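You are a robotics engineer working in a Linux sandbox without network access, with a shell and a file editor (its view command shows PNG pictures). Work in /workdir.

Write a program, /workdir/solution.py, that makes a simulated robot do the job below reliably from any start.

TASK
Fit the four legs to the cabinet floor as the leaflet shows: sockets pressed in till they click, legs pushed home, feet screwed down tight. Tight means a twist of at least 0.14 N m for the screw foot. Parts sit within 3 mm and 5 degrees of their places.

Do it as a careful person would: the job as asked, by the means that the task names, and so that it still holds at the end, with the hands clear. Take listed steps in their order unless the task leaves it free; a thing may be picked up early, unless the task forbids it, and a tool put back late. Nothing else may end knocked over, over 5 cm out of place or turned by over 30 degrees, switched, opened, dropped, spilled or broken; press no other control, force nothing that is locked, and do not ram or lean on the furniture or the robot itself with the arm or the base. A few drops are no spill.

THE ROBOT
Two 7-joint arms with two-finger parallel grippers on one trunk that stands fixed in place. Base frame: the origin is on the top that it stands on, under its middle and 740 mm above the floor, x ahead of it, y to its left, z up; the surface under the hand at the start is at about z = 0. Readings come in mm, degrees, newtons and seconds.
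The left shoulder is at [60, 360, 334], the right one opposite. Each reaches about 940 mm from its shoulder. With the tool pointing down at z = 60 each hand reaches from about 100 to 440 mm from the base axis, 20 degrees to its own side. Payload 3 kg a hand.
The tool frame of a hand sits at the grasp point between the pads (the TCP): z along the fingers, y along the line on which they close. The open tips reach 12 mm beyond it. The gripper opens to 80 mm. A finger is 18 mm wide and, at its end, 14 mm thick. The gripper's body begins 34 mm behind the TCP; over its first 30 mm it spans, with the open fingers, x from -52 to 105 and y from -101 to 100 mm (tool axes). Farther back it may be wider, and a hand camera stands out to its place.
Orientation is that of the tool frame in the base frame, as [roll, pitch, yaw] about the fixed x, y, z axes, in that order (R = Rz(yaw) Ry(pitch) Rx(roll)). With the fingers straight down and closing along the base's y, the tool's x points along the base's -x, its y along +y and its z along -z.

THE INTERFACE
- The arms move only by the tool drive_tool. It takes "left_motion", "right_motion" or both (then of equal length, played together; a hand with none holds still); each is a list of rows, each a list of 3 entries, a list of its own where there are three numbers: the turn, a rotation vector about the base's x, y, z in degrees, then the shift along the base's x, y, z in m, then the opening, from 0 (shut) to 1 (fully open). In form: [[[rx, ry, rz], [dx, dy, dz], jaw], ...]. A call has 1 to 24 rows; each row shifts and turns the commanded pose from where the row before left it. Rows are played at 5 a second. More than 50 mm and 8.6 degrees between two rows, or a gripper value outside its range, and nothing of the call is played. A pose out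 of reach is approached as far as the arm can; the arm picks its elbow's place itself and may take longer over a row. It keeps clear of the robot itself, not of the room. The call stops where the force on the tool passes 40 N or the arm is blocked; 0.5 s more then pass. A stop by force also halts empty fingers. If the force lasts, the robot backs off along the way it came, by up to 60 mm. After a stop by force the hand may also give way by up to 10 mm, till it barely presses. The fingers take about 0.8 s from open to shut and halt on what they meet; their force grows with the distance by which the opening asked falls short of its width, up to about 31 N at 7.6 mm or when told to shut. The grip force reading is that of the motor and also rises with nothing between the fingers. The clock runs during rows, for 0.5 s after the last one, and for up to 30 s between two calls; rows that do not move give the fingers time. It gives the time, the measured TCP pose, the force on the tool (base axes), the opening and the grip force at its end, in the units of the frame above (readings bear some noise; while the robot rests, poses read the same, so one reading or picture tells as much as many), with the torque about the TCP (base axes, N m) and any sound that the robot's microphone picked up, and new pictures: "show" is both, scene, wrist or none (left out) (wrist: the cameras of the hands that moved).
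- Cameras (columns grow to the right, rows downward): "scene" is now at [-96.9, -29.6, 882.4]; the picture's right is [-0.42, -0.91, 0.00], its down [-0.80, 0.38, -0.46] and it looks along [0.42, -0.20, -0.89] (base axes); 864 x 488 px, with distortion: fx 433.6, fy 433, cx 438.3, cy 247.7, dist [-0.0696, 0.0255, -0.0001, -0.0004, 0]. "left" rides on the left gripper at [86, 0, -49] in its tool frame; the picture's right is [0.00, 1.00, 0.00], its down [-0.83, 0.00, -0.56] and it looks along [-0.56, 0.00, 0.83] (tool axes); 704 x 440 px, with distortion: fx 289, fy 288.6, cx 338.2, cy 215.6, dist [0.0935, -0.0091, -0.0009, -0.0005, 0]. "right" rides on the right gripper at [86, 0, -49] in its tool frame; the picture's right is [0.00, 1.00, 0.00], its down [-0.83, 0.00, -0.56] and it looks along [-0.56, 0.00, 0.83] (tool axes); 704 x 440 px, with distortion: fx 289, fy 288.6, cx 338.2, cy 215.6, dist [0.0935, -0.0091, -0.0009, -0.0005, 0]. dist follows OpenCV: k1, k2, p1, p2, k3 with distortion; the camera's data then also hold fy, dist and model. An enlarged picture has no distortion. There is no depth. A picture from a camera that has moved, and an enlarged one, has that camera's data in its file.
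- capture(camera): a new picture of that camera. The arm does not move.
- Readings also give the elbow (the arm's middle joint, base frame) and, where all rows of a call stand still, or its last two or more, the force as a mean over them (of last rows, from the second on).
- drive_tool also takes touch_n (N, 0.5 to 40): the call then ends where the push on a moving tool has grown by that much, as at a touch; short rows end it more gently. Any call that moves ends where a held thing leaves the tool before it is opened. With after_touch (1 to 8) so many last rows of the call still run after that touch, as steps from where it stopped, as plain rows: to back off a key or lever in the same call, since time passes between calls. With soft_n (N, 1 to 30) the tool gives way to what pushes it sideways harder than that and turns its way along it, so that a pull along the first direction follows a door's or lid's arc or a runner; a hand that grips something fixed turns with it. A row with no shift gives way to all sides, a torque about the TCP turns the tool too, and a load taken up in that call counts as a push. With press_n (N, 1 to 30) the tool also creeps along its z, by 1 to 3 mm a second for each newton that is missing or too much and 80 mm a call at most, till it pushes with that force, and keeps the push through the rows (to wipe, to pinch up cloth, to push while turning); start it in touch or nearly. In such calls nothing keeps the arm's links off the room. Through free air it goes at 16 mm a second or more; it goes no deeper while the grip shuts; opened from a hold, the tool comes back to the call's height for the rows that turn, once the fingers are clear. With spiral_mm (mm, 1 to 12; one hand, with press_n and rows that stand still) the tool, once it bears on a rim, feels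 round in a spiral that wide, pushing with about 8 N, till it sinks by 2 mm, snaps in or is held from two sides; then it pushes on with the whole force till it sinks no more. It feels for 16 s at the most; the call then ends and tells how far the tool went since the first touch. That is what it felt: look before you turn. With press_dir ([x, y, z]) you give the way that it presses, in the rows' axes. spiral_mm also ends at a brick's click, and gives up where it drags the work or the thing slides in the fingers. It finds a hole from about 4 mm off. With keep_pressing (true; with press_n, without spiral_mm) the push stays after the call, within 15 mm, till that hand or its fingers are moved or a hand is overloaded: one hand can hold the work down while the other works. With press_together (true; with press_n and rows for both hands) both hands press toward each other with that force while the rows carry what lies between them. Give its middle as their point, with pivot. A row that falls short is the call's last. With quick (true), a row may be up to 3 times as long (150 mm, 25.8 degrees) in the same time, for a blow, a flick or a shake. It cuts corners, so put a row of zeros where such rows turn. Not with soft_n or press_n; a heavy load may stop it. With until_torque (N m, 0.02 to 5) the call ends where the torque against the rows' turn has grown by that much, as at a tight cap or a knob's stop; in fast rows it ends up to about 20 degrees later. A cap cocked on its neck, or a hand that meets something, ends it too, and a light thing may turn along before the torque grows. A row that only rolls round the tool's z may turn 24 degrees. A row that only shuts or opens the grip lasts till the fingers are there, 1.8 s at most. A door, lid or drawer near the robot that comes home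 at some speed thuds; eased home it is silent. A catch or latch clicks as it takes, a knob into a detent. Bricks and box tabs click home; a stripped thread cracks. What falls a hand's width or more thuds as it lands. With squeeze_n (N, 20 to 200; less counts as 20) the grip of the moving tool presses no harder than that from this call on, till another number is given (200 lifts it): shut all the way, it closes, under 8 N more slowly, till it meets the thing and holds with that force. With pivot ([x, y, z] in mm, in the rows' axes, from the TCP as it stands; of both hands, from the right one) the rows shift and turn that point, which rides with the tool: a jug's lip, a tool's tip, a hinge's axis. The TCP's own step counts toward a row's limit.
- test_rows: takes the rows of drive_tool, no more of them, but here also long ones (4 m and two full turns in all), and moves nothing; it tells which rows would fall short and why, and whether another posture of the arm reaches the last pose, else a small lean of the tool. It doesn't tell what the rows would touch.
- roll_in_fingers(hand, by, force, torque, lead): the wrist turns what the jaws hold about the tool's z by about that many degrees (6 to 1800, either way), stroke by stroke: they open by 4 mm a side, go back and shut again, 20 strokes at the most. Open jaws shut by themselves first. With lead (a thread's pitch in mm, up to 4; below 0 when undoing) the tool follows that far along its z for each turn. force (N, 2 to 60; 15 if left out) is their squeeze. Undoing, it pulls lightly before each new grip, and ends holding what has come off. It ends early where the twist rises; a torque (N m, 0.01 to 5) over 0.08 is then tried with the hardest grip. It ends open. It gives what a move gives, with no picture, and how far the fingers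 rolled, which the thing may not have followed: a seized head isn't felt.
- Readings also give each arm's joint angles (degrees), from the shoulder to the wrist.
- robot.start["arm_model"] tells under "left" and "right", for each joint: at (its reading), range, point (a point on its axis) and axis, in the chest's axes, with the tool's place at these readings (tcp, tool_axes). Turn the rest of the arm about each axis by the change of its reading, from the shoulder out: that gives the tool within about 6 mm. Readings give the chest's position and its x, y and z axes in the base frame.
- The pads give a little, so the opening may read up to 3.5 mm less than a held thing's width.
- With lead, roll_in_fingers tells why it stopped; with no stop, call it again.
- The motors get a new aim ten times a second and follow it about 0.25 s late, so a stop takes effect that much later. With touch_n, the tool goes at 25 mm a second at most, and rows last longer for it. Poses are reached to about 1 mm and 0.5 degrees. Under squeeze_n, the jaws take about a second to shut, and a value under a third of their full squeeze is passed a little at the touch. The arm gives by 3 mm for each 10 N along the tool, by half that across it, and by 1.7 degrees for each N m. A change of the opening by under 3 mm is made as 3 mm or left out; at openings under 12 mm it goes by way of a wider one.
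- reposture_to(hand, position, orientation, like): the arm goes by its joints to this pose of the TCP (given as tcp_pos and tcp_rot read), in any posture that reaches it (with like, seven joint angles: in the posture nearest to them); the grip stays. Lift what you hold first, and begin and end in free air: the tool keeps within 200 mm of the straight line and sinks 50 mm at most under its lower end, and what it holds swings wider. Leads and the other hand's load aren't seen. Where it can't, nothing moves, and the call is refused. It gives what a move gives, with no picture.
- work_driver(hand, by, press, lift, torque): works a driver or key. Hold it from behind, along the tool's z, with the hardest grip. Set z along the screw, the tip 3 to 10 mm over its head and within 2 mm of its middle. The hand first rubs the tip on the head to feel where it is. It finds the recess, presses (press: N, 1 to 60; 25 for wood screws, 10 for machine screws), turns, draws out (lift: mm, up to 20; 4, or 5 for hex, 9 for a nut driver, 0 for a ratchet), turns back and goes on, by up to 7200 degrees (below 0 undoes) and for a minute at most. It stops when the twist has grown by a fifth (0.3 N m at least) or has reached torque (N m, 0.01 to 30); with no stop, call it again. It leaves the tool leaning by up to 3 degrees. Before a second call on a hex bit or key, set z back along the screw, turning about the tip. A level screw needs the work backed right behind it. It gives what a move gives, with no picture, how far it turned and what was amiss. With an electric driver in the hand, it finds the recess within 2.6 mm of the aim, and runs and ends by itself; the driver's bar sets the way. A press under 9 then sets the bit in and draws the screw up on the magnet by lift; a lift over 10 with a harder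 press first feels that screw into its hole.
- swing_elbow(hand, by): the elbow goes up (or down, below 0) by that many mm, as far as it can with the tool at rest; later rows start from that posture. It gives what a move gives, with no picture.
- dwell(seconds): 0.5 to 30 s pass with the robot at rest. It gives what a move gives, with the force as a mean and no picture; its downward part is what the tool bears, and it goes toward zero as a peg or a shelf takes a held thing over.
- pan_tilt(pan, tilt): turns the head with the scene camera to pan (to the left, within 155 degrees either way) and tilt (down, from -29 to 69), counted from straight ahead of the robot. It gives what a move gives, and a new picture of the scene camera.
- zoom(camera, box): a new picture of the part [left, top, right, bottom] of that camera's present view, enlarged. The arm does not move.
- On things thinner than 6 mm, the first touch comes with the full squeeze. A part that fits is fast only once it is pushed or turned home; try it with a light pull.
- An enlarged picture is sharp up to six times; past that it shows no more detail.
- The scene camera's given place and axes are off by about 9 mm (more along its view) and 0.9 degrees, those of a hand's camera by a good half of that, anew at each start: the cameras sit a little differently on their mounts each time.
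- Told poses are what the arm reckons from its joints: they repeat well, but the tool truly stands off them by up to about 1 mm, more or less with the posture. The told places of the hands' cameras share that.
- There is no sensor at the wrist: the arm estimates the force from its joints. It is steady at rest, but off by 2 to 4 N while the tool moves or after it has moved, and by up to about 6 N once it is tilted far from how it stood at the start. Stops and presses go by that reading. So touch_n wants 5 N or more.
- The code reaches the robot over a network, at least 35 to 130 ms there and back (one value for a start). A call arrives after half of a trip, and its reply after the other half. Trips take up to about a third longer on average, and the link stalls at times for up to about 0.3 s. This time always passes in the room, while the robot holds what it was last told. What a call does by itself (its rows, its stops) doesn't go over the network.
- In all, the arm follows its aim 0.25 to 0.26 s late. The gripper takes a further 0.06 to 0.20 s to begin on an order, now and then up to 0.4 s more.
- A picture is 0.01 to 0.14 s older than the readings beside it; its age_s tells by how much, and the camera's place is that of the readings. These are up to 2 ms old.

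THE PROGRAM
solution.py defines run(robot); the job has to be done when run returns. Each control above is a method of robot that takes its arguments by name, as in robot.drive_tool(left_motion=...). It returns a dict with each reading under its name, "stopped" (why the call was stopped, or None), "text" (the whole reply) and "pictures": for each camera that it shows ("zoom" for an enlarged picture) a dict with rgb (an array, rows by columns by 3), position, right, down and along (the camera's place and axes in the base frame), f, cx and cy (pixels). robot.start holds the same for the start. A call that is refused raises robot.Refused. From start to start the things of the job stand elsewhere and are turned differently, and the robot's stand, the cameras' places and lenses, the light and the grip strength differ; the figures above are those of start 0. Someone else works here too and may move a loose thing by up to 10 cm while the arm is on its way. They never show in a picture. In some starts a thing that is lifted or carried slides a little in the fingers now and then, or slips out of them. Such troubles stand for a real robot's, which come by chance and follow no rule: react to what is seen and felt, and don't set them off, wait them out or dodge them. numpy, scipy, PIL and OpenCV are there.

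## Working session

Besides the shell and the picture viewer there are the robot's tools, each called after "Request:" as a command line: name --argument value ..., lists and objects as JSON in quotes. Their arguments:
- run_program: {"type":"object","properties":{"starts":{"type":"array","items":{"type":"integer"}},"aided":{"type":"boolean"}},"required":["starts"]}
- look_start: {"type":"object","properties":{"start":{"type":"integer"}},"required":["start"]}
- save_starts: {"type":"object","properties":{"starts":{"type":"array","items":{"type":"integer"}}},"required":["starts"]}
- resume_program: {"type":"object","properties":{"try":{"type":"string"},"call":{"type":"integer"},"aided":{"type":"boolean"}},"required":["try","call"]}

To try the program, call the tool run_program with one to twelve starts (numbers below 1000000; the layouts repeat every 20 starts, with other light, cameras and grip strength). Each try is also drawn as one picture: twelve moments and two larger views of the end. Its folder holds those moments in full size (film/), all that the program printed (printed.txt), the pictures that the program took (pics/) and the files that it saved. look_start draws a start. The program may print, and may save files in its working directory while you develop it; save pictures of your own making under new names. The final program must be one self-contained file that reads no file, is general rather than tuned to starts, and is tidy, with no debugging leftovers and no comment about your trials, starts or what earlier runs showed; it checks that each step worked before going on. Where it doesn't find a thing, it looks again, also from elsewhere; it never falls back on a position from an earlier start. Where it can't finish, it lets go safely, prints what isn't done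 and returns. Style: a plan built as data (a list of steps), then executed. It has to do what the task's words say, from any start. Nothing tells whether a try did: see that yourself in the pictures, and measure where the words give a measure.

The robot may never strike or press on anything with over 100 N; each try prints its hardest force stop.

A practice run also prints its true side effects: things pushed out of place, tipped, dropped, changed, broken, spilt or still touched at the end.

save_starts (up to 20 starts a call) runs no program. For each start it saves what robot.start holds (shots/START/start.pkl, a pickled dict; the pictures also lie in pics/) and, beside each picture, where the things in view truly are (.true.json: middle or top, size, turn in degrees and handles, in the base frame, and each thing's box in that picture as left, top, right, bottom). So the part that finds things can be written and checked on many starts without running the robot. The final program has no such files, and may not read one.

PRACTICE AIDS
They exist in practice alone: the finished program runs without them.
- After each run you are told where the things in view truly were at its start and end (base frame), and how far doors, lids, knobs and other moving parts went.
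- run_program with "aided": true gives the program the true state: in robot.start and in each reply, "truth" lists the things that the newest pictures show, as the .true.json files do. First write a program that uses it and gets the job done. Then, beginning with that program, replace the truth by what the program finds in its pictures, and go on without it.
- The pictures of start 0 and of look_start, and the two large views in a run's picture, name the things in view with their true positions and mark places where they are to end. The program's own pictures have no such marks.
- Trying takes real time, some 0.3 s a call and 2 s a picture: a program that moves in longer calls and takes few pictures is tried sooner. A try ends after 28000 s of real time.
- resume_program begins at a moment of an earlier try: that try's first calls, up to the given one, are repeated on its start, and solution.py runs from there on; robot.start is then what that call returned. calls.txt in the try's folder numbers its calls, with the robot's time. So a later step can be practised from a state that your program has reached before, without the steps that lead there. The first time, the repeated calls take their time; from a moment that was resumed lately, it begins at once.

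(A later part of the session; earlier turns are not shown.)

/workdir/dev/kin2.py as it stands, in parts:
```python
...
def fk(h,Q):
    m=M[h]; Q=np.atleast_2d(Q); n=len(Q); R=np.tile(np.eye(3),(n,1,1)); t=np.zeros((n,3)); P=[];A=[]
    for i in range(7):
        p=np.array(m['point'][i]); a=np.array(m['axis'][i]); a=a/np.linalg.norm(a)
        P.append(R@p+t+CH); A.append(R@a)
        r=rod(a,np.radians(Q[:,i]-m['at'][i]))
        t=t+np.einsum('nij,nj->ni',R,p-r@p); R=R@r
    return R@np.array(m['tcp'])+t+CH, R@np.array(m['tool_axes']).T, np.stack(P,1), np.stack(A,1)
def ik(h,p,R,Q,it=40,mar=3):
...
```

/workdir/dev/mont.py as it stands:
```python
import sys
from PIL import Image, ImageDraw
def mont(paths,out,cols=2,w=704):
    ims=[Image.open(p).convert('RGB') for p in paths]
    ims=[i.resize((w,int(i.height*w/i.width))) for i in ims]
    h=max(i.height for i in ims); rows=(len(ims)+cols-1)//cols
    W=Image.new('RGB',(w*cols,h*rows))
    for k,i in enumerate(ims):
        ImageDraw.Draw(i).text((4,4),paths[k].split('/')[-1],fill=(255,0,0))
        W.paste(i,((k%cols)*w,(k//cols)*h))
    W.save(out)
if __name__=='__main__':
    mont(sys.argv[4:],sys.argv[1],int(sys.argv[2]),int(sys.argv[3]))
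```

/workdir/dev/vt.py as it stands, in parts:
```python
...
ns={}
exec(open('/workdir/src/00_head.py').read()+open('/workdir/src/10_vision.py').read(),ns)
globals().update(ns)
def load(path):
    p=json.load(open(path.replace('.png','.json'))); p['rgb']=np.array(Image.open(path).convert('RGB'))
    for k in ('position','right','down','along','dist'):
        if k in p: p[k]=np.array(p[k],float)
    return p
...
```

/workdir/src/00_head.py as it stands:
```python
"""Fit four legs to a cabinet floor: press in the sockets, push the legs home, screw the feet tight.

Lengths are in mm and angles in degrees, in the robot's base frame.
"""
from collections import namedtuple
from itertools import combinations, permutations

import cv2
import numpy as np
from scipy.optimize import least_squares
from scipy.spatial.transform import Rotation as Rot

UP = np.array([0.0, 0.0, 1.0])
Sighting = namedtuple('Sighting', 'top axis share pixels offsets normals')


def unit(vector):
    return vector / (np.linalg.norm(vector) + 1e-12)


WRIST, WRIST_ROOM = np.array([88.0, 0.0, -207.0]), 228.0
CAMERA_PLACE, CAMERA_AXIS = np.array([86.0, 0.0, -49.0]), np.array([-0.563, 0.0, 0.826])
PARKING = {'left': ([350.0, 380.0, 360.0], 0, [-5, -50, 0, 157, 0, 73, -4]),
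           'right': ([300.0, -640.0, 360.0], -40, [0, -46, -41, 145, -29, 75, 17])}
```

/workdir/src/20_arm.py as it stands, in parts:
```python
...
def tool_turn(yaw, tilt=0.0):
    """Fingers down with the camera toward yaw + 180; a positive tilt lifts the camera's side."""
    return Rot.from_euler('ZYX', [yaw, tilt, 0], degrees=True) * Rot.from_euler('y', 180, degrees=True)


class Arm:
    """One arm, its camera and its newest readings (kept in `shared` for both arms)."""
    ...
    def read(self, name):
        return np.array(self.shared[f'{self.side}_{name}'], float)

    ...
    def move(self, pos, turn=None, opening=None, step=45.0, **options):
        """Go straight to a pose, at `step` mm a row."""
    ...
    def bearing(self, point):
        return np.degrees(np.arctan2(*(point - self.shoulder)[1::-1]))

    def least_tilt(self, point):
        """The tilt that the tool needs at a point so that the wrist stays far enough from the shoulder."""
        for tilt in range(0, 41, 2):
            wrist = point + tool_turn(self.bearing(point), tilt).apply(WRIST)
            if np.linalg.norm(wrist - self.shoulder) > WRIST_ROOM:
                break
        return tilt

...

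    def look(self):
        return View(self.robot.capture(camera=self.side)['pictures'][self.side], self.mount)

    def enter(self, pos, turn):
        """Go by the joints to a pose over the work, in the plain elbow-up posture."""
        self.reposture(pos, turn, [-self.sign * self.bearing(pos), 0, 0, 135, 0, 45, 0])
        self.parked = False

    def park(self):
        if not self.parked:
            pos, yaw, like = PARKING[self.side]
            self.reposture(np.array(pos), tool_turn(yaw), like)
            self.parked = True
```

```bash
cd /workdir/src; python3 - <<'E'
s=open('20_arm.py').read()
a=s.index('    def least_tilt'); b=s.index('    def look(self)')
s=s[:a]+'''    def stance(self, target, offset=np.zeros(3), tilt=0, roll=0):
        """A pose that has `target` at `offset` in the tool's axes, tilted as near to `tilt` as the arm allows."""
        for lean in sorted(range(-30, 41, 2), key=lambda a: abs(a - tilt)):
            plain = tool_turn(self.bearing(target), lean)
            turn = plain * Rot.from_euler('z', roll, degrees=True)
            pos = target - turn.apply(offset)
            if WRIST_REACH[0] < np.linalg.norm(pos + plain.apply(WRIST) - self.shoulder) < WRIST_REACH[1]:
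                return pos, turn
        raise Failed(f'the {self.side} arm cannot reach {np.round(target)}')

    def viewpoint(self, target, distance, tilt=0, roll=0):
        """A pose from which the camera has `target` in its middle."""
        return self.stance(target, CAMERA_PLACE + distance * CAMERA_AXIS, tilt, roll)

'''+s[b:]
open('20_arm.py','w').write(s)
s=open('00_head.py').read()
s=s.replace("WRIST, WRIST_ROOM = np.array([88.0, 0.0, -207.0]), 228.0","WRIST, WRIST_REACH = np.array([88.0, 0.0, -207.0]), (228.0, 695.0)")
s+='''
class Failed(Exception):
    """A step cannot be finished."""


'''
open('00_head.py','w').write(s)
E
cat > ../dev/d1.py <<'E'
def run(robot):
    np.set_printoptions(suppress=True, precision=1, linewidth=200)
    shared = dict(robot.start)
    L, R = Arm(robot, 'left', shared), Arm(robot, 'right', shared)
    def say(a, *w): print(a.side, *w, shared['t'], a.pos, a.read('tcp_rot'), a.read('joint angles'), shared['stopped'], [l for l in shared['text'].split('\n') if 'reach' in l], file=LOG, flush=True)
    LOG = open('log.txt', 'w')
    C = [np.array(t['centre']) for t in robot.start['truth'] if t['name'] == 'cabinet floor'][0]; C[2] = 31
    for a in (L, R):
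        a.move(np.array([*a.pos[:2], 360])); a.park(); say(a, 'park')
    robot.capture(camera='scene')
    for a, holes, sg in ((L, [(-70, 130), (-70, -130)], 1), (R, [(70, -130), (70, 130)], -1)):
        H = [C + [*h, 0] for h in holes]
        a.enter(*a.viewpoint(C, 330, 20)); say(a, 'enter'); a.look()
        for h, roll, tilt, D in ((0, 0, 0, 180), (0, 100 * a.sign, 0, 180), (1, 100 * a.sign, 0, 200), (1, 0, 0, 180), (1, -80 * a.sign, 0, 180)):
            a.move(*a.viewpoint(H[h], D, tilt, roll)); say(a, 'cal', h, roll); a.look()
        P = C + [0, sg * 302, 5]
        a.move(a.pos + [0, 0, 130]); say(a, 'up')
        a.move(*a.viewpoint(P, 310, 20)); say(a, 'over'); a.look()
        for x, y, z in ((-105, 255, 62), (-105, 350, 62), (0, 350, 51), (105, 255, 99)):
            P = np.array([C[0] + x, C[1] + sg * y, z])
            if z == 99: a.move(a.pos + [0, 0, 50])
            T = a.stance(P - [0, 0, 5])[1]
            a.move(P - T.apply(CAMERA_PLACE + 160 * CAMERA_AXIS), T); say(a, 'part', P); a.look()
        a.move(a.pos + [0, 0, 80]); a.park(); say(a, 'park')
E
cd ..; cat src/00_head.py src/10_vision.py src/20_arm.py dev/d1.py > solution.py
cat > dev/mock.py <<'E'
"""kinematic mock: follows rows with own IK, reports reach and room clearance"""
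import sys, pickle, numpy as np, json
sys.path.insert(0,'/workdir/dev')
import kin2, search
from scipy.spatial.transform import Rotation as Rot
class Mock:
    class Refused(Exception): pass
    def __init__(s,n):
        s.start=pickle.load(open(f'/workdir/shots/{n}/start.pkl','rb'))
        s.start['truth']=[t for t in (lambda d: d if isinstance(d,list) else d['things'])(json.load(open(f'/workdir/shots/{n}/pics/000_scene.true.json')))]
        s.dx=[t for t in s.start['truth'] if t['name']=='cabinet floor'][0]['centre'][0]-321
        s.q={h:np.array(s.start[h+'_joint angles']) for h in ('left','right')}; s.r=dict(s.start); s.t=0
    def reply(s):
        for h in s.q:
            T,R,P,A=kin2.fk(h,s.q[h]); s.r[h+'_tcp_pos']=list(T[0]); s.r[h+'_tcp_rot']=list(Rot.from_matrix(R[0]).as_euler('xyz',degrees=True)); s.r[h+'_joint angles']=list(s.q[h])
        s.r['t']=round(s.t,1); return dict(s.r)
    def solve(s,h,p,R,q):
        Q,e=kin2.ik(h,p,R,q[None].astype(float),it=30,mar=1)
        if e[0]>1: print('  !! out of reach',h,np.round(p),round(e[0]))
        s.q[h]=Q[0]
    def drive_tool(s,left_motion=None,right_motion=None,**k):
        for h,rows in (('left',left_motion),('right',right_motion)):
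            if rows:
                T,R,_,_=kin2.fk(h,s.q[h]); p,R=T[0],Rot.from_matrix(R[0]); low=1e9
                for rv,d,j in rows:
                    assert np.linalg.norm(d)<=0.05+1e-9
                    p=p+np.array(d)*1000; R=Rot.from_rotvec(rv,degrees=True)*R; s.solve(h,p,R.as_matrix(),s.q[h]); s.t+=0.2; low=min(low,p[2])
        s.t+=0.6
        return s.reply()
    def reposture_to(s,hand,position,orientation,like):
        s.solve(hand,np.array(position),Rot.from_euler('xyz',orientation,degrees=True).as_matrix(),np.array(like)); s.t+=3; return s.reply()
    def capture(s,camera): return {'pictures':{camera:s.start['pictures'][camera]}}
if __name__=='__main__':
    sys.path.insert(0,'/workdir'); import solution
    solution.run(Mock(int(sys.argv[1])))
E
cd /tmp; for n in 0 1; do python3 /workdir/dev/mock.py $n; cat log.txt | cut -c1-170; done
```

```text
left park 4.4 [350. 380. 360.] [-180.    0. -180.] [ -4.4 -49.9   0.4 156.9   0.3  73.   -4.2] None []
right park 8.8 [ 300. -640.  360.] [180.   0. 140.] [ -0.  -45.6 -41.4 145.  -29.4  74.7  16.8] None []
left enter 11.8 [ 314.  -210.2  275.2] [-180.  -20.  114.] [66.  29.1 -0.  83.3 -0.  87.6 -0. ] None []
left cal 0 0 13.6 [245.1 -81.9 130.7] [-180.     0.   112.7] [ 66.7   9.2   0.6 141.7  -0.2  29.2   0.1] None []
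left cal 0 100 16.8 [266.  -92.6 130.7] [180.    0.   12.7] [ 53.9  11.7  11.2 138.1  -4.5  30.5 -98.6] None []
left cal 1 100 18.8 [ 277.5 -353.7  147.2] [-180.    -0.     4.9] [ 64.7  48.1  11.8  74.4 -10.3  58.6 -97. ] None []
left cal 1 0 22.0 [ 247.  -341.2  130.7] [180.   -0.  104.9] [79.3 44.7 -5.5 82.1  4.8 53.4 -2.6] None []
left cal 1 -80 24.8 [ 235.7 -357.3  130.7] [ 180.     0.  -175.1] [ 90.3  49.  -19.4  77.1  17.4  56.8  72.5] None []
left up 26.2 [ 235.7 -357.3  260.7] [ 180.     0.  -175.1] [ 90.9  40.7 -21.5  71.9  14.7  70.1  74.1] None []
left over 29.0 [312.6  85.1 260.9] [-180.   -20.   132.6] [ 79.1 -15.1 -30.9 141.4  -7.   71.9   6.4] None []
left part [216.  29.  62.] 30.6 [214.3  32.7 145.2] [180.   -0.  115.2] [ 87.2 -10.3 -24.6 163.   -9.5  26.8   6.7] None []
left part [216. 124.  62.] 31.8 [220.2 117.7 144.9] [180.   -8.  123.4] [ 78.8 -20.5 -26.6 169.9 -15.4  37.7  10.7] None []
left part [321. 124.  51.] 33.2 [318.  126.7 134.2] [180.    0.  137.9] [ 72.5 -11.  -34.2 165.3 -15.   24.6  10.4] None []
left part [426.  29.  99.] 36.0 [423.   31.7 182.2] [-180.     0.   137.9] [ 79.8   4.6 -37.4 138.9   4.6  37.5  -3.3] None []
left park 40.2 [350. 380. 360.] [-180.    0. -180.] [ -4.4 -49.9   0.4 156.9   0.3  73.   -4.2] None []
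right enter 43.2 [ 305.6 -233.9  275.2] [ 180.   -20.  -152.9] [ 27.2 -32.6   0.  156.4   0.   76.2   0. ] None []
right cal 0 0 45.0 [ 379.1 -356.1  131.2] [ 180.    -2.  -179.3] [ 10.8 -13.1 -11.9 169.4  -6.4  25.6   4.4] None []
right cal 0 -100 48.2 [ 393.8 -371.1  130.7] [-180.     0.   -79.3] [ 24.6 -12.2 -30.8 167.8 -15.7  23.6 -91.8] None []
right cal 1 -100 50.2 [ 410.9 -113.6  147.2] [180.    0.  -41.4] [  51.    -0.   -16.   151.    -0.    29.  -103.5] None []
right cal 1 0 53.4 [ 379.  -105.6  130.7] [-180.     0.  -141.4] [ 52.7  -0.1 -14.1 154.9  -0.1  25.2   0.1] None []
right cal 1 80 56.2 [379.5 -85.8 130.7] [180.    0.  138.6] [ 54.6   1.7 -13.8 152.5   0.9  25.8  81.4] None []
right up 57.6 [379.5 -85.8 260.7] [-180.     0.   138.6] [ 54.2 -16.7 -13.6 147.7  -5.2  48.6  86. ] None []
right over 60.4 [ 310.6 -521.3  260.9] [180.  -20.  147.2] [ 23.  -44.3 -53.5 152.5 -28.4  81.1  28.1] None []
right part [ 216. -481.   62.] 62.0 [ 246.  -504.3  136.1] [180.  -30.  142.2] [ 26.  -32.4 -72.4 163.2 -32.   66.   26.3] None []
right part [ 216. -576.   62.] 63.4 [ 223.8 -586.8  144.2] [180.  -12.  125.8] [  3.3 -38.9 -69.1 166.2 -46.3  55.1  33.4] None []
right part [ 321. -576.   51.] 64.8 [ 317.9 -573.4  134.2] [-180.     0.   140.4] [ 22.3 -28.4 -74.1 164.3 -51.5  35.8  35.5] None []
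right part [ 426. -481.   99.] 67.6 [ 422.1 -479.7  182.2] [180.    0.  161.7] [ 42.6 -27.8 -66.5 156.5 -39.2  42.5  28.2] None []
right park 71.8 [ 300. -640.  360.] [180.   0. 140.] [ -0.  -45.6 -41.4 145.  -29.4  74.7  16.8] None []
left park 4.4 [350. 380. 360.] [-180.    0. -180.] [ -4.4 -49.9   0.4 156.9   0.3  73.   -4.2] None []
right park 8.8 [ 300. -640.  360.] [180.   0. 140.] [ -0.  -45.6 -41.4 145.  -29.4  74.7  16.8] None []
left enter 11.8 [ 362.9 -210.7  275.2] [-180.   -20.   117.9] [62.  33.9 -0.  75.6 -0.  90.5 -0. ] None []
left cal 0 0 13.6 [293.8 -82.4 130.7] [180.   -0.  117.8] [ 62.1  11.9   0.  137.5  -0.   30.6  -0. ] None []
left cal 0 100 16.8 [315.6 -91.3 130.7] [180.   -0.   17.8] [ 47.5  14.6  12.6 133.8  -5.9  32.1 -97.5] None []
left cal 1 100 18.8 [ 327.3 -352.   147.2] [-180.     0.     8.6] [ 60.7  51.7  13.3  68.2 -11.8  61.4 -96.6] None []
left cal 1 0 22.0 [ 296.1 -341.5  130.7] [-180.     0.   108.6] [74.  47.5 -3.6 76.9  3.2 55.6 -1.6] None []
left cal 1 -80 24.8 [ 285.8 -358.3  130.7] [ 180.    -0.  -171.4] [ 84.3  51.8 -17.2  71.5  15.8  59.   73.8] None []
left up 26.2 [ 285.8 -358.3  260.7] [-180.    -0.  -171.4] [ 84.5  44.  -18.9  65.6  13.7  72.4  75.1] None []
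left over 29.0 [361.9  84.3 260.9] [180.  -20.  137.6] [ 70.8  -7.8 -27.8 135.   -3.3  72.    3. ] None []
left part [266.  29.  62.] 30.6 [263.8  32.5 145.2] [-180.     0.   121.9] [ 78.1  -6.2 -21.  158.8  -4.9  27.1   3.4] None []
left part [266. 124.  62.] 32.0 [263.3 127.1 145.2] [-180.     0.   131.1] [ 66.9 -19.7 -23.  171.9 -16.7  27.3  11.1] None []
left part [371. 124.  51.] 33.4 [367.8 126.5 134.2] [-180.     0.   142.8] [ 67.7  -4.3 -31.6 158.8  -5.4  25.    3.8] None []
left part [476.  29.  99.] 36.2 [472.8  31.5 182.2] [-180.     0.   141.5] [ 70.5  10.8 -31.9 131.2   8.9  39.9  -6.3] None []
left park 40.4 [350. 380. 360.] [-180.    0. -180.] [ -4.4 -49.9   0.4 156.9   0.3  73.   -4.2] None []
right enter 43.4 [ 355.1 -232.8  275.2] [-180.   -20.  -156.7] [ 23.3 -23.6  -0.  149.2  -0.   74.3   0. ] None []
right cal 0 0 45.2 [ 425.7 -356.2  130.7] [ 180.     0.  -179.4] [ 11.   -6.1 -11.1 162.5  -2.9  23.5   2.1] None []
right cal 0 -100 48.4 [ 443.8 -371.1  130.7] [-180.    -0.   -79.4] [  18.    -3.6  -20.3  159.2   -3.1   24.2 -100.1] None []
right cal 1 -100 50.4 [ 459.7 -114.9  147.2] [180.    0.  -45.3] [  35.3    5.5   -3.7  143.5    0.7   31.  -103.7] None []
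right cal 1 0 53.6 [ 428.4 -104.7  130.7] [ 180.     0.  -145.3] [ 43.8   5.3  -8.8 147.5   1.8  27.3  -1.3] None []
right cal 1 80 56.4 [430.2 -85.1 130.7] [-180.     0.   134.7] [ 51.3   7.1 -14.1 145.    3.7  28.1  79.2] None []
right up 57.8 [430.2 -85.1 260.7] [-180.     0.   134.7] [ 51.9  -9.6 -15.2 140.6  -3.3  48.8  84.4] None []
right over 60.6 [ 360.1 -522.1  260.9] [-180.   -20.   151.6] [ 27.8 -31.6 -53.9 146.1 -21.9  76.2  20.7] None []
right part [ 266. -481.   62.] 62.2 [ 287.2 -493.5  141.5] [180.  -20.  149.6] [ 22.9 -28.6 -61.3 165.3 -30.6  55.6  23.2] None []
right part [ 266. -576.   62.] 63.6 [ 267.2 -577.3  145.2] [180.   -4.  133.6] [  3.9 -32.2 -62.3 168.3 -45.4  42.2  31.2] None []
right part [ 371. -576.   51.] 65.0 [ 367.6 -573.7  134.2] [180.   -0.  145.2] [ 33.4 -15.8 -75.1 159.3 -33.   28.9  23.2] None []
right part [ 476. -481.   99.] 67.8 [ 472.1 -479.9  182.2] [180.    0.  163.8] [ 50.8 -13.7 -69.4 149.5 -21.4  37.3  15.5] None []
right park 72.0 [ 300. -640.  360.] [180.   0. 140.] [ -0.  -45.6 -41.4 145.  -29.4  74.7  16.8] None []
```

Request:
run_program --starts '[1,2,3,4,5,7]' --aided true

```text
start 1: the program ran to its end; ended at 68 s after 57 calls; force stops 0; side effects: none; picture: runs/014_start1/film.png
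truly, at the start (base frame, mm): cabinet leg middle [476.0, 124.0, 62.0], turned -90.0 degrees; cabinet leg middle [476.0, 29.0, 62.0], turned -90.0 degrees; cabinet leg middle [476.0, -481.0, 62.0], turned -90.0 degrees; cabinet leg middle [476.0, -576.0, 62.0], turned -90.0 degrees; leg socket middle [266.0, 124.0, 44.0], turned -90.0 degrees; screw foot middle [371.0, 124.0, 35.0], turned -90.0 degrees; leg socket middle [266.0, 29.0, 44.0], turned -90.0 degrees; screw foot middle [371.0, 29.0, 35.0], turned -90.0 degrees; leg socket middle [266.0, -481.0, 44.0], turned -90.0 degrees; screw foot middle [371.0, -481.0, 35.0], turned -90.0 degrees; leg socket middle [266.0, -576.0, 44.0], turned -90.0 degrees; screw foot middle [371.0, -576.0, 35.0], turned -90.0 degrees; carton leaflet middle [676.0, -55.0, 133.0], turned 90.0 degrees; legs leaflet middle [649.0, -567.0, 133.0], turned -88.0 degrees; cabinet floor middle [371.0, -226.0, 22.0], turned -90.0 degrees; legs kit board middle [371.0, -226.0, 18.0], turned -90.0 degrees
truly, at the end (base frame, mm): cabinet leg middle [476.0, 124.0, 62.0], turned -90.0 degrees; cabinet leg middle [476.0, 29.0, 62.0], turned -90.0 degrees; cabinet leg middle [476.0, -481.0, 62.0], turned -90.0 degrees; cabinet leg middle [476.0, -576.0, 62.0], turned -90.0 degrees; leg socket middle [266.0, 124.0, 44.0], turned -90.0 degrees; screw foot middle [371.0, 124.0, 35.0], turned -90.0 degrees; leg socket middle [266.0, 29.0, 44.0], turned -90.0 degrees; screw foot middle [371.0, 29.0, 35.0], turned -90.0 degrees; leg socket middle [266.0, -481.0, 44.0], turned -90.0 degrees; screw foot middle [371.0, -481.0, 35.0], turned -90.0 degrees; leg socket middle [266.0, -576.0, 44.0], turned -90.0 degrees; screw foot middle [371.0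, -576.0, 35.0], turned -90.0 degrees; legs leaflet middle [649.0, -567.0, 133.0], turned -88.0 degrees

start 2: the program ran to its end; ended at 76 s after 57 calls; force stops 0; side effects: none; picture: runs/014_start2/film.png
truly, at the start (base frame, mm): cabinet leg middle [426.0, 124.0, 62.0], turned -90.0 degrees; cabinet leg middle [426.0, 29.0, 62.0], turned -90.0 degrees; cabinet leg middle [426.0, -481.0, 62.0], turned -90.0 degrees; cabinet leg middle [426.0, -576.0, 62.0], turned -90.0 degrees; leg socket middle [216.0, 124.0, 44.0], turned -90.0 degrees; screw foot middle [321.0, 124.0, 35.0], turned -90.0 degrees; leg socket middle [216.0, 29.0, 44.0], turned -90.0 degrees; screw foot middle [321.0, 29.0, 35.0], turned -90.0 degrees; screw foot middle [321.0, -481.0, 35.0], turned -90.0 degrees; leg socket middle [216.0, -576.0, 44.0], turned -90.0 degrees; screw foot middle [321.0, -576.0, 35.0], turned -90.0 degrees; carton leaflet middle [626.0, -55.0, 133.0], turned 90.0 degrees; legs leaflet middle [597.0, -532.0, 133.0], turned -91.0 degrees; cabinet floor middle [321.0, -226.0, 22.0], turned -90.0 degrees; legs kit board middle [321.0, -226.0, 18.0], turned -90.0 degrees; parts carton back top flap middle [836.0, 30.0, 12.0], turned to 0.0 degrees (shut 90.0, open 0.0)
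truly, at the end (base frame, mm): cabinet leg middle [426.0, 124.0, 62.0], turned -90.0 degrees; cabinet leg middle [426.0, 29.0, 62.0], turned -90.0 degrees; cabinet leg middle [426.0, -481.0, 62.0], turned -90.0 degrees; cabinet leg middle [426.0, -576.0, 62.0], turned -90.0 degrees; leg socket middle [216.0, 124.0, 44.0], turned -90.0 degrees; screw foot middle [321.0, 124.0, 35.0], turned -90.0 degrees; leg socket middle [216.0, 29.0, 44.0], turned -90.0 degrees; screw foot middle [321.0, 29.0, 35.0], turned -90.0 degrees; leg socket middle [216.0, -481.0, 44.0], turned -90.0 degrees; screw foot middle [321.0, -481.0, 35.0], turned -90.0 degrees; leg socket middle [216.0, -576.0, 44.0], turned -90.0 degrees; screw foot middle [321.0, -576.0, 35.0], turned -90.0 degrees; legs leaflet middle [597.0, -532.0, 133.0], turned -91.0 degrees
truly, parts that move: parts carton back top flap turns from 90 (shut) to 0 (open) degrees: 0 at the start, 0 to 0 on the way, 0 at the end

start 3: the program ran to its end; ended at 74 s after 57 calls; force stops 0; side effects: none; picture: runs/014_start3/film.png
truly, at the start (base frame, mm): cabinet leg middle [426.0, 124.0, 62.0], turned -90.0 degrees; cabinet leg middle [426.0, 29.0, 62.0], turned -90.0 degrees; cabinet leg middle [426.0, -481.0, 62.0], turned -90.0 degrees; cabinet leg middle [426.0, -576.0, 62.0], turned -90.0 degrees; leg socket middle [216.0, 124.0, 44.0], turned -90.0 degrees; screw foot middle [321.0, 124.0, 35.0], turned -90.0 degrees; leg socket middle [216.0, 29.0, 44.0], turned -90.0 degrees; screw foot middle [321.0, 29.0, 35.0], turned -90.0 degrees; screw foot middle [321.0, -481.0, 35.0], turned -90.0 degrees; screw foot middle [321.0, -576.0, 35.0], turned -90.0 degrees; carton leaflet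 middle [626.0, -55.0, 133.0], turned 90.0 degrees; legs leaflet middle [604.0, -526.0, 133.0], turned -90.0 degrees; cabinet floor middle [321.0, -226.0, 22.0], turned -90.0 degrees; legs kit board middle [321.0, -226.0, 18.0], turned -90.0 degrees; parts carton back top flap middle [836.0, 30.0, 12.0], turned to 0.0 degrees (shut 90.0, open 0.0); parts carton left top flap middle [840.0, -175.0, 9.0], turned to 0.0 degrees (shut 90.0, open 0.0)
truly, at the end (base frame, mm): cabinet leg middle [426.0, 124.0, 62.0], turned -90.0 degrees; cabinet leg middle [426.0, 29.0, 62.0], turned -90.0 degrees; cabinet leg middle [426.0, -481.0, 62.0], turned -90.0 degrees; cabinet leg middle [426.0, -576.0, 62.0], turned -90.0 degrees; leg socket middle [216.0, 124.0, 44.0], turned -90.0 degrees; screw foot middle [321.0, 124.0, 35.0], turned -90.0 degrees; leg socket middle [216.0, 29.0, 44.0], turned -90.0 degrees; screw foot middle [321.0, 29.0, 35.0], turned -90.0 degrees; leg socket middle [216.0, -481.0, 44.0], turned -90.0 degrees; screw foot middle [321.0, -481.0, 35.0], turned -90.0 degrees; leg socket middle [216.0, -576.0, 44.0], turned -90.0 degrees; screw foot middle [321.0, -576.0, 35.0], turned -90.0 degrees; legs leaflet middle [604.0, -526.0, 133.0], turned -90.0 degrees
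truly, parts that move: parts carton back top flap turns from 90 (shut) to 0 (open) degrees: 0 at the start, 0 to 0 on the way, 0 at the end; parts carton left top flap turns from 90 (shut) to 0 (open) degrees: 0 at the start, 0 to 0 on the way, 0 at the end

start 4: the program ran to its end; ended at 70 s after 57 calls; force stops 0; side effects: none; picture: runs/014_start4/film.png
truly, at the start (base frame, mm): cabinet leg middle [476.0, 124.0, 62.0], turned -90.0 degrees; cabinet leg middle [476.0, 29.0, 62.0], turned -90.0 degrees; cabinet leg middle [476.0, -481.0, 62.0], turned -90.0 degrees; cabinet leg middle [476.0, -576.0, 62.0], turned -90.0 degrees; leg socket middle [266.0, 124.0, 44.0], turned -90.0 degrees; screw foot middle [371.0, 124.0, 35.0], turned -90.0 degrees; leg socket middle [266.0, 29.0, 44.0], turned -90.0 degrees; screw foot middle [371.0, 29.0, 35.0], turned -90.0 degrees; leg socket middle [266.0, -481.0, 44.0], turned -90.0 degrees; screw foot middle [371.0, -481.0, 35.0], turned -90.0 degrees; leg socket middle [266.0, -576.0, 44.0], turned -90.0 degrees; screw foot middle [371.0, -576.0, 35.0], turned -90.0 degrees; carton leaflet middle [676.0, -55.0, 133.0], turned 90.0 degrees; cabinet floor middle [371.0, -226.0, 22.0], turned -90.0 degrees; legs kit board middle [371.0, -226.0, 18.0], turned -90.0 degrees; legs leaflet middle [657.0, -557.0, 133.0], turned -88.0 degrees
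truly, at the end (base frame, mm): cabinet leg middle [476.0, 124.0, 62.0], turned -90.0 degrees; cabinet leg middle [476.0, 29.0, 62.0], turned -90.0 degrees; cabinet leg middle [476.0, -481.0, 62.0], turned -90.0 degrees; cabinet leg middle [476.0, -576.0, 62.0], turned -90.0 degrees; leg socket middle [266.0, 124.0, 44.0], turned -90.0 degrees; screw foot middle [371.0, 124.0, 35.0], turned -90.0 degrees; leg socket middle [266.0, 29.0, 44.0], turned -90.0 degrees; screw foot middle [371.0, 29.0, 35.0], turned -90.0 degrees; leg socket middle [266.0, -481.0, 44.0], turned -90.0 degrees; screw foot middle [371.0, -481.0, 35.0], turned -90.0 degrees; leg socket middle [266.0, -576.0, 44.0], turned -90.0 degrees; screw foot middle [371.0, -576.0, 35.0], turned -90.0 degrees
truly, parts that move: parts carton back top flap turns from 90 (shut) to 0 (open) degrees: 0 at the start, 0 to 0 on the way, 0 at the end

start 5: the program ran to its end; ended at 75 s after 57 calls; force stops 0; side effects: none; picture: runs/014_start5/film.png
truly, at the start (base frame, mm): cabinet leg middle [426.0, 124.0, 62.0], turned -90.0 degrees; cabinet leg middle [426.0, 29.0, 62.0], turned -90.0 degrees; cabinet leg middle [426.0, -481.0, 62.0], turned -90.0 degrees; cabinet leg middle [426.0, -576.0, 62.0], turned -90.0 degrees; leg socket middle [216.0, 124.0, 44.0], turned -90.0 degrees; screw foot middle [321.0, 124.0, 35.0], turned -90.0 degrees; leg socket middle [216.0, 29.0, 44.0], turned -90.0 degrees; screw foot middle [321.0, 29.0, 35.0], turned -90.0 degrees; screw foot middle [321.0, -481.0, 35.0], turned -90.0 degrees; screw foot middle [321.0, -576.0, 35.0], turned -90.0 degrees; carton leaflet middle [626.0, -55.0, 133.0], turned 90.0 degrees; legs leaflet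 middle [613.0, -551.0, 133.0], turned -90.0 degrees; cabinet floor middle [321.0, -226.0, 22.0], turned -90.0 degrees; legs kit board middle [321.0, -226.0, 18.0], turned -90.0 degrees; parts carton back top flap middle [836.0, 30.0, 12.0], turned to 0.0 degrees (shut 90.0, open 0.0); parts carton front top flap middle [836.0, -140.0, 2.0], turned to 0.0 degrees (shut 90.0, open 0.0)
truly, at the end (base frame, mm): cabinet leg middle [426.0, 124.0, 62.0], turned -90.0 degrees; cabinet leg middle [426.0, 29.0, 62.0], turned -90.0 degrees; cabinet leg middle [426.0, -481.0, 62.0], turned -90.0 degrees; cabinet leg middle [426.0, -576.0, 62.0], turned -90.0 degrees; leg socket middle [216.0, 124.0, 44.0], turned -90.0 degrees; screw foot middle [321.0, 124.0, 35.0], turned -90.0 degrees; leg socket middle [216.0, 29.0, 44.0], turned -90.0 degrees; screw foot middle [321.0, 29.0, 35.0], turned -90.0 degrees; screw foot middle [321.0, -481.0, 35.0], turned -90.0 degrees; leg socket middle [216.0, -576.0, 44.0], turned -90.0 degrees; screw foot middle [321.0, -576.0, 35.0], turned -90.0 degrees; legs leaflet middle [613.0, -551.0, 133.0], turned -90.0 degrees
truly, parts that move: parts carton back top flap turns from 90 (shut) to 0 (open) degrees: 0 at the start, 0 to 0 on the way, 0 at the end; parts carton front top flap turns from 90 (shut) to 0 (open) degrees: 0 at the start, 0 to 0 on the way, 0 at the end

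start 7: the program crashed; ended at 0 s after 0 calls; force stops 0; side effects: none; picture: runs/014_start7/film.png
truly, at the start (base frame, mm): cabinet leg middle [426.0, 124.0, 62.0], turned -90.0 degrees; cabinet leg middle [426.0, 29.0, 62.0], turned -90.0 degrees; cabinet leg middle [426.0, -481.0, 62.0], turned -90.0 degrees; cabinet leg middle [426.0, -576.0, 62.0], turned -90.0 degrees; leg socket middle [216.0, 124.0, 44.0], turned -90.0 degrees; screw foot middle [321.0, 124.0, 35.0], turned -90.0 degrees; leg socket middle [216.0, 29.0, 44.0], turned -90.0 degrees; screw foot middle [321.0, 29.0, 35.0], turned -90.0 degrees; screw foot middle [321.0, -481.0, 35.0], turned -90.0 degrees; screw foot middle [321.0, -576.0, 35.0], turned -90.0 degrees; carton leaflet middle [626.0, -55.0, 133.0], turned 90.0 degrees; legs leaflet middle [594.0, -523.0, 133.0], turned -90.0 degrees; parts carton back top flap middle [836.0, 30.0, 12.0], turned to 0.0 degrees (shut 90.0, open 0.0); parts carton front top flap middle [836.0, -140.0, 2.0], turned to 0.0 degrees (shut 90.0, open 0.0); parts carton left top flap middle [840.0, -175.0, 9.0], turned to 0.0 degrees (shut 90.0, open 0.0); parts carton back wall middle [930.0, 30.0, 12.0], turned to 178.0 degrees (shut 90.0, open 0.0)
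truly, at the end (base frame, mm): cabinet leg middle [426.0, 124.0, 62.0], turned -90.0 degrees; cabinet leg middle [426.0, 29.0, 62.0], turned -90.0 degrees; cabinet leg middle [426.0, -481.0, 62.0], turned -90.0 degrees; cabinet leg middle [426.0, -576.0, 62.0], turned -90.0 degrees; leg socket middle [216.0, 124.0, 44.0], turned -90.0 degrees; screw foot middle [321.0, 124.0, 35.0], turned -90.0 degrees; leg socket middle [216.0, 29.0, 44.0], turned -90.0 degrees; screw foot middle [321.0, 29.0, 35.0], turned -90.0 degrees; screw foot middle [321.0, -481.0, 35.0], turned -90.0 degrees; screw foot middle [321.0, -576.0, 35.0], turned -90.0 degrees; carton leaflet middle [626.0, -55.0, 133.0], turned 90.0 degrees; legs leaflet middle [594.0, -523.0, 133.0], turned -90.0 degrees; parts carton back top flap middle [836.0, 30.0, 12.0], turned to 0.0 degrees (shut 90.0, open 0.0); parts carton front top flap middle [836.0, -140.0, 2.0], turned to 0.0 degrees (shut 90.0, open 0.0); parts carton left top flap middle [840.0, -175.0, 9.0], turned to 0.0 degrees (shut 90.0, open 0.0); parts carton back wall middle [930.0, 30.0, 12.0], turned to 178.0 degrees (shut 90.0, open 0.0)
truly, parts that move: parts carton back top flap turns from 90 (shut) to 0 (open) degrees: 0 at the start, 0 to 0 on the way, 0 at the end; parts carton front top flap turns from 90 (shut) to 0 (open) degrees: 0 at the start, 0 to 0 on the way, 0 at the end; parts carton left top flap turns from 90 (shut) to 0 (open) degrees: 0 at the start, 0 to 0 on the way, 0 at the end; parts carton back wall turns from 90 (shut) to 0 (open) degrees: 178 at the start, 178 to 178 on the way, 178 at the end
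Traceback (most recent call last):
  File "solution.py", line 241, in run
    C = [np.array(t['centre']) for t in robot.start['truth'] if t['name'] == 'cabinet floor'][0]; C[2] = 31
        ~~~~~~~~~~~~~~~~~~~~~~~~~~~~~~~~~~~~~~~~~~~~~~~~~~~~~~~~~~~~~~~~~~~~~~~~~~~~~~~~~~~~~^^^
IndexError: list index out of range
```

```bash
cd /workdir; ls -l --time-style=full-iso runs | tail -6; cat runs/014_start2/log.txt | cut -c1-200; ls runs/014_start2/pics | tr '\n' ' '
```

```text
drwxr-xr-x 4 agent agent 4096 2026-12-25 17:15:16.175501548 +0000 014_start1
drwxr-xr-x 4 agent agent 4096 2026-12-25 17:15:02.379500966 +0000 014_start2
drwxr-xr-x 4 agent agent 4096 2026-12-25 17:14:59.371500839 +0000 014_start3
drwxr-xr-x 4 agent agent 4096 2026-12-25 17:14:54.999500655 +0000 014_start4
drwxr-xr-x 4 agent agent 4096 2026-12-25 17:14:59.339500838 +0000 014_start5
drwxr-xr-x 4 agent agent 4096 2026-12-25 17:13:26.967496942 +0000 014_start7
left park 4.0 [349.6 379.9 359.7] [-180.     0.3  179.8] [ -4.1 -50.2   0.1 157.2   0.1  72.7  -4.2] None []
right park 7.0 [ 299.5 -640.2  360.1] [179.9   0.  139.9] [ -0.7 -45.3 -41.  145.  -28.9  74.4  16.4] None []
left enter 10.3 [ 313.8 -210.9  275. ] [-180.   -19.9  113.9] [67.6 29.2 -2.  83.2  0.8 87.5 -0.6] None []
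left cal 0 0 12.3 [244.7 -80.6 130.9] [-180.    -0.2  113.1] [ 67.4   9.   -0.2 141.7   0.   29.5   0.3] None []
left cal 0 100 15.7 [267.5 -93.  130.8] [-179.8    0.2   12.4] [ 55.7  11.8   9.3 137.7  -3.3  30.9 -99.9] None []
left cal 1 100 17.9 [ 276.7 -353.8  146.3] [179.8   0.    5.2] [ 65.7  47.8  10.4  74.8  -9.   58.  -97.3] None []
left cal 1 0 21.3 [ 247.6 -340.8  131.3] [179.9  -0.1 104.7] [ 49.7  50.7  34.3  80.8 -31.   58.2  15.4] None []
left cal 1 -80 24.4 [ 235.7 -357.4  130.6] [-179.6    0.1 -177.4] [ 41.3  62.2  53.6  75.2 -50.8  66.8 101.5] None []
left up 25.8 [ 236.1 -357.   226.9] [-179.7    0.1 -177.6] [ 39.5  57.   59.8  72.4 -48.4  76.  100. ] None ['left hand out of reach, approached as far as the arm can: row 3 (row 3: the arm would meet
left over 28.6 [312.3  84.6 260.1] [179.9 -19.8 132.8] [-49.7  56.5 106.7 137.9 -42.6  90.7  40. ] None []
left part [216.  29.  62.] 30.5 [214.5  33.2 146.3] [179.8  -0.1 115.1] [-40.6  56.1  94.8 156.7 -71.   61.3  47.6] None []
left part [216. 124.  62.] 32.2 [219.9 116.7 144. ] [-179.8   -8.2  123.7] [-60.5  50.2 103.2 165.1 -59.2  60.8  41.8] None []
left part [321. 124.  51.] 33.9 [318.1 127.3 133.8] [179.9   0.  137.9] [-65.8  47.1  94.7 159.7 -68.2  51.9  46. ] None []
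left part [426.  29.  99.] 36.9 [422.2  31.1 182.2] [179.9  -0.1 137.8] [-42.4  46.3  86.5 134.3 -57.3  59.2  39.1] None []
left park 42.4 [349.7 379.7 360.1] [ 179.8    0.1 -180. ] [ -4.2 -50.    0.4 157.    0.1  72.9  -4. ] None []
right enter 44.5 [ 305.5 -233.7  275.2] [-179.9  -20.  -152.5] [ 26.7 -32.7   0.6 156.4   0.1  76.2  -0.4] None []
right cal 0 0 46.5 [ 379.  -357.1  131.3] [ 179.7   -2.1 -179.7] [  9.9 -13.1 -11.1 169.3  -5.2  25.8   3.6] None []
right cal 0 -100 49.9 [ 393.  -371.   129.8] [-179.8   -0.2  -79.2] [ 22.6 -12.  -28.6 168.1 -15.1  22.9 -92.3] None []
right cal 1 -100 52.3 [ 411.2 -113.5  147.5] [179.8   0.5 -41.3] [  47.3    0.1  -12.3  150.7    0.8   29.5 -104.4] None []
right cal 1 0 55.7 [ 378.7 -105.   130.5] [-179.9    0.1 -141.3] [ 46.8  -0.1  -8.2 155.   -0.3  25.    0.3] None []
right cal 1 80 58.7 [380.2 -86.1 130.9] [179.7  -0.2 138.3] [ 47.1   1.6  -6.5 152.7   1.   25.4  81.4] None []
right up 60.3 [380.2 -86.4 260.8] [-179.9   -0.3  138.5] [ 51.8 -16.5 -11.4 147.6  -3.9  48.8  84.9] None []
right over 63.3 [ 309.7 -521.   260.6] [179.7 -20.2 147.2] [ 21.6 -43.3 -52.5 152.6 -27.3  80.6  27. ] None []
right part [ 216. -481.   62.] 65.1 [ 246.5 -504.4  136.3] [-180.   -29.9  142.4] [ 24.8 -30.6 -70.7 163.3 -30.3  65.   24.8] None []
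right part [ 216. -576.   62.] 66.7 [ 223.2 -586.3  143.9] [-180.   -11.9  125.9] [  2.  -37.4 -67.6 166.6 -44.8  53.8  32.1] None []
right part [ 321. -576.   51.] 68.4 [ 318.4 -573.5  134.9] [-179.8    0.1  140.6] [ 20.5 -26.4 -71.7 164.6 -48.9  34.2  33.6] None []
right part [ 426. -481.   99.] 72.2 [ 421.  -480.1  181.8] [-179.8    0.   161.4] [ 40.6 -26.2 -64.3 156.8 -37.1  41.5  26.9] None []
right park 76.3 [ 300.3 -640.   360.2] [180.   -0.1 140.3] [ -0.5 -45.2 -41.  144.9 -28.9  74.5  16.2] None []
000_left.json 000_left.png 000_right.json 000_right.png 000_scene.json 000_scene.png 006_scene.json 006_scene.png 008_left.json 008_left.png 011_left.json 011_left.png 013_left.json 013_left.png 016_left.json 016_left.png 018_left.json 018_left.png 021_left.json 021_left.png 024_left.json 024_left.png 027_left.json 027_left.png 029_left.json 029_left.png 031_left.json 031_left.png 035_left.json 035_left.png 040_right.json 040_right.png 042_right.json 042_right.png 045_right.json 045_right.png 047_right.json 047_right.png 050_right.json 050_right.png 052_right.json 052_right.png 056_right.json 056_right.png 058_right.json 058_right.png 060_right.json 060_right.png 063_right.json 063_right.png 066_right.json 066_right.png 
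```

```bash
cd /workdir; grep -h "reach" runs/014_*/log.txt | cut -c120-500; grep -h "left cal 1\|left up" runs/014_start[135]/log.txt | cut -c1-130; ls runs/014_start2/film; python3 dev/mont.py pics/m.png 3 620 runs/014_start2/pics/{006_scene,008_left,018_left,024_left,027_left,035_left,056_right,058_right,066_right}.png
```

```text
 out of reach, approached as far as the arm can: row 3 (row 3: the arm would meet the other arm; short by 34.0 mm and 0.0 degrees)']
 out of reach, approached as far as the arm can: row 3 (row 3: the arm would meet the other arm; short by 32.0 mm and 0.0 degrees)']
 out of reach, approached as far as the arm can: row 3 (row 3: the arm would meet the other arm; short by 34.0 mm and 0.0 degrees)']
left cal 1 100 17.1 [ 328.2 -351.8  147.1] [-179.8    0.     8.5] [ 62.8  51.5  10.   67.9  -9.   61.6 -98.1] None []
left cal 1 0 20.3 [ 294.9 -341.4  130.6] [179.7   0.2 108.6] [76.6 47.5 -6.9 77.3  5.8 55.3 -2.8] None []
left cal 1 -80 23.1 [ 286.  -358.3  131.2] [-179.8   -0.3 -171.3] [ 84.4  51.8 -17.5  71.5  16.4  58.9  73.5] None []
left up 24.5 [ 286.1 -358.2  261.1] [-179.8   -0.3 -171.3] [ 83.9  43.7 -18.   65.8  13.4  72.2  75.2] None []
left cal 1 100 18.1 [ 277.  -353.6  147.6] [-180.     0.1    4.8] [ 65.4  47.9  10.9  74.3  -9.4  58.6 -97.5] None []
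left cal 1 0 21.5 [ 247.  -342.   130.4] [179.9   0.  105. ] [ 51.   50.3  32.6  80.7 -29.5  57.6  15.1] None []
left cal 1 -80 24.5 [ 236.9 -357.1  130.6] [ 180.     0.1 -175.1] [ 43.3  60.3  49.8  74.9 -46.8  65.7 102.2] None []
left up 25.8 [ 236.4 -357.2  227.7] [-180.     0.  -175.2] [ 41.7  54.5  55.2  72.2 -43.9  74.7 100.6] None ['left hand out of rea
left cal 1 100 17.7 [ 277.8 -353.4  146.9] [-179.9    0.1    5.1] [ 65.2  48.1  11.   74.2  -9.4  58.7 -97.3] None []
left cal 1 0 21.0 [ 246.7 -342.3  130.2] [-179.9   -0.2  104.7] [ 49.8  51.1  34.4  80.3 -30.9  58.4  15.4] None []
left cal 1 -80 23.9 [ 235.7 -357.5  130.6] [ 179.9    0.4 -175. ] [ 41.8  62.3  53.4  74.4 -50.8  67.6 103.8] None []
left up 25.3 [ 235.6 -357.   226.7] [ 179.8    0.  -175.1] [ 40.2  56.6  58.8  72.  -47.4  76.2 102. ] None ['left hand out of rea
00_0s.png
01_5s.png
02_12s.png
03_18s.png
04_24s.png
05_30s.png
06_42s.png
07_50s.png
08_56s.png
09_63s.png
10_74s.png
11_76s.png
```

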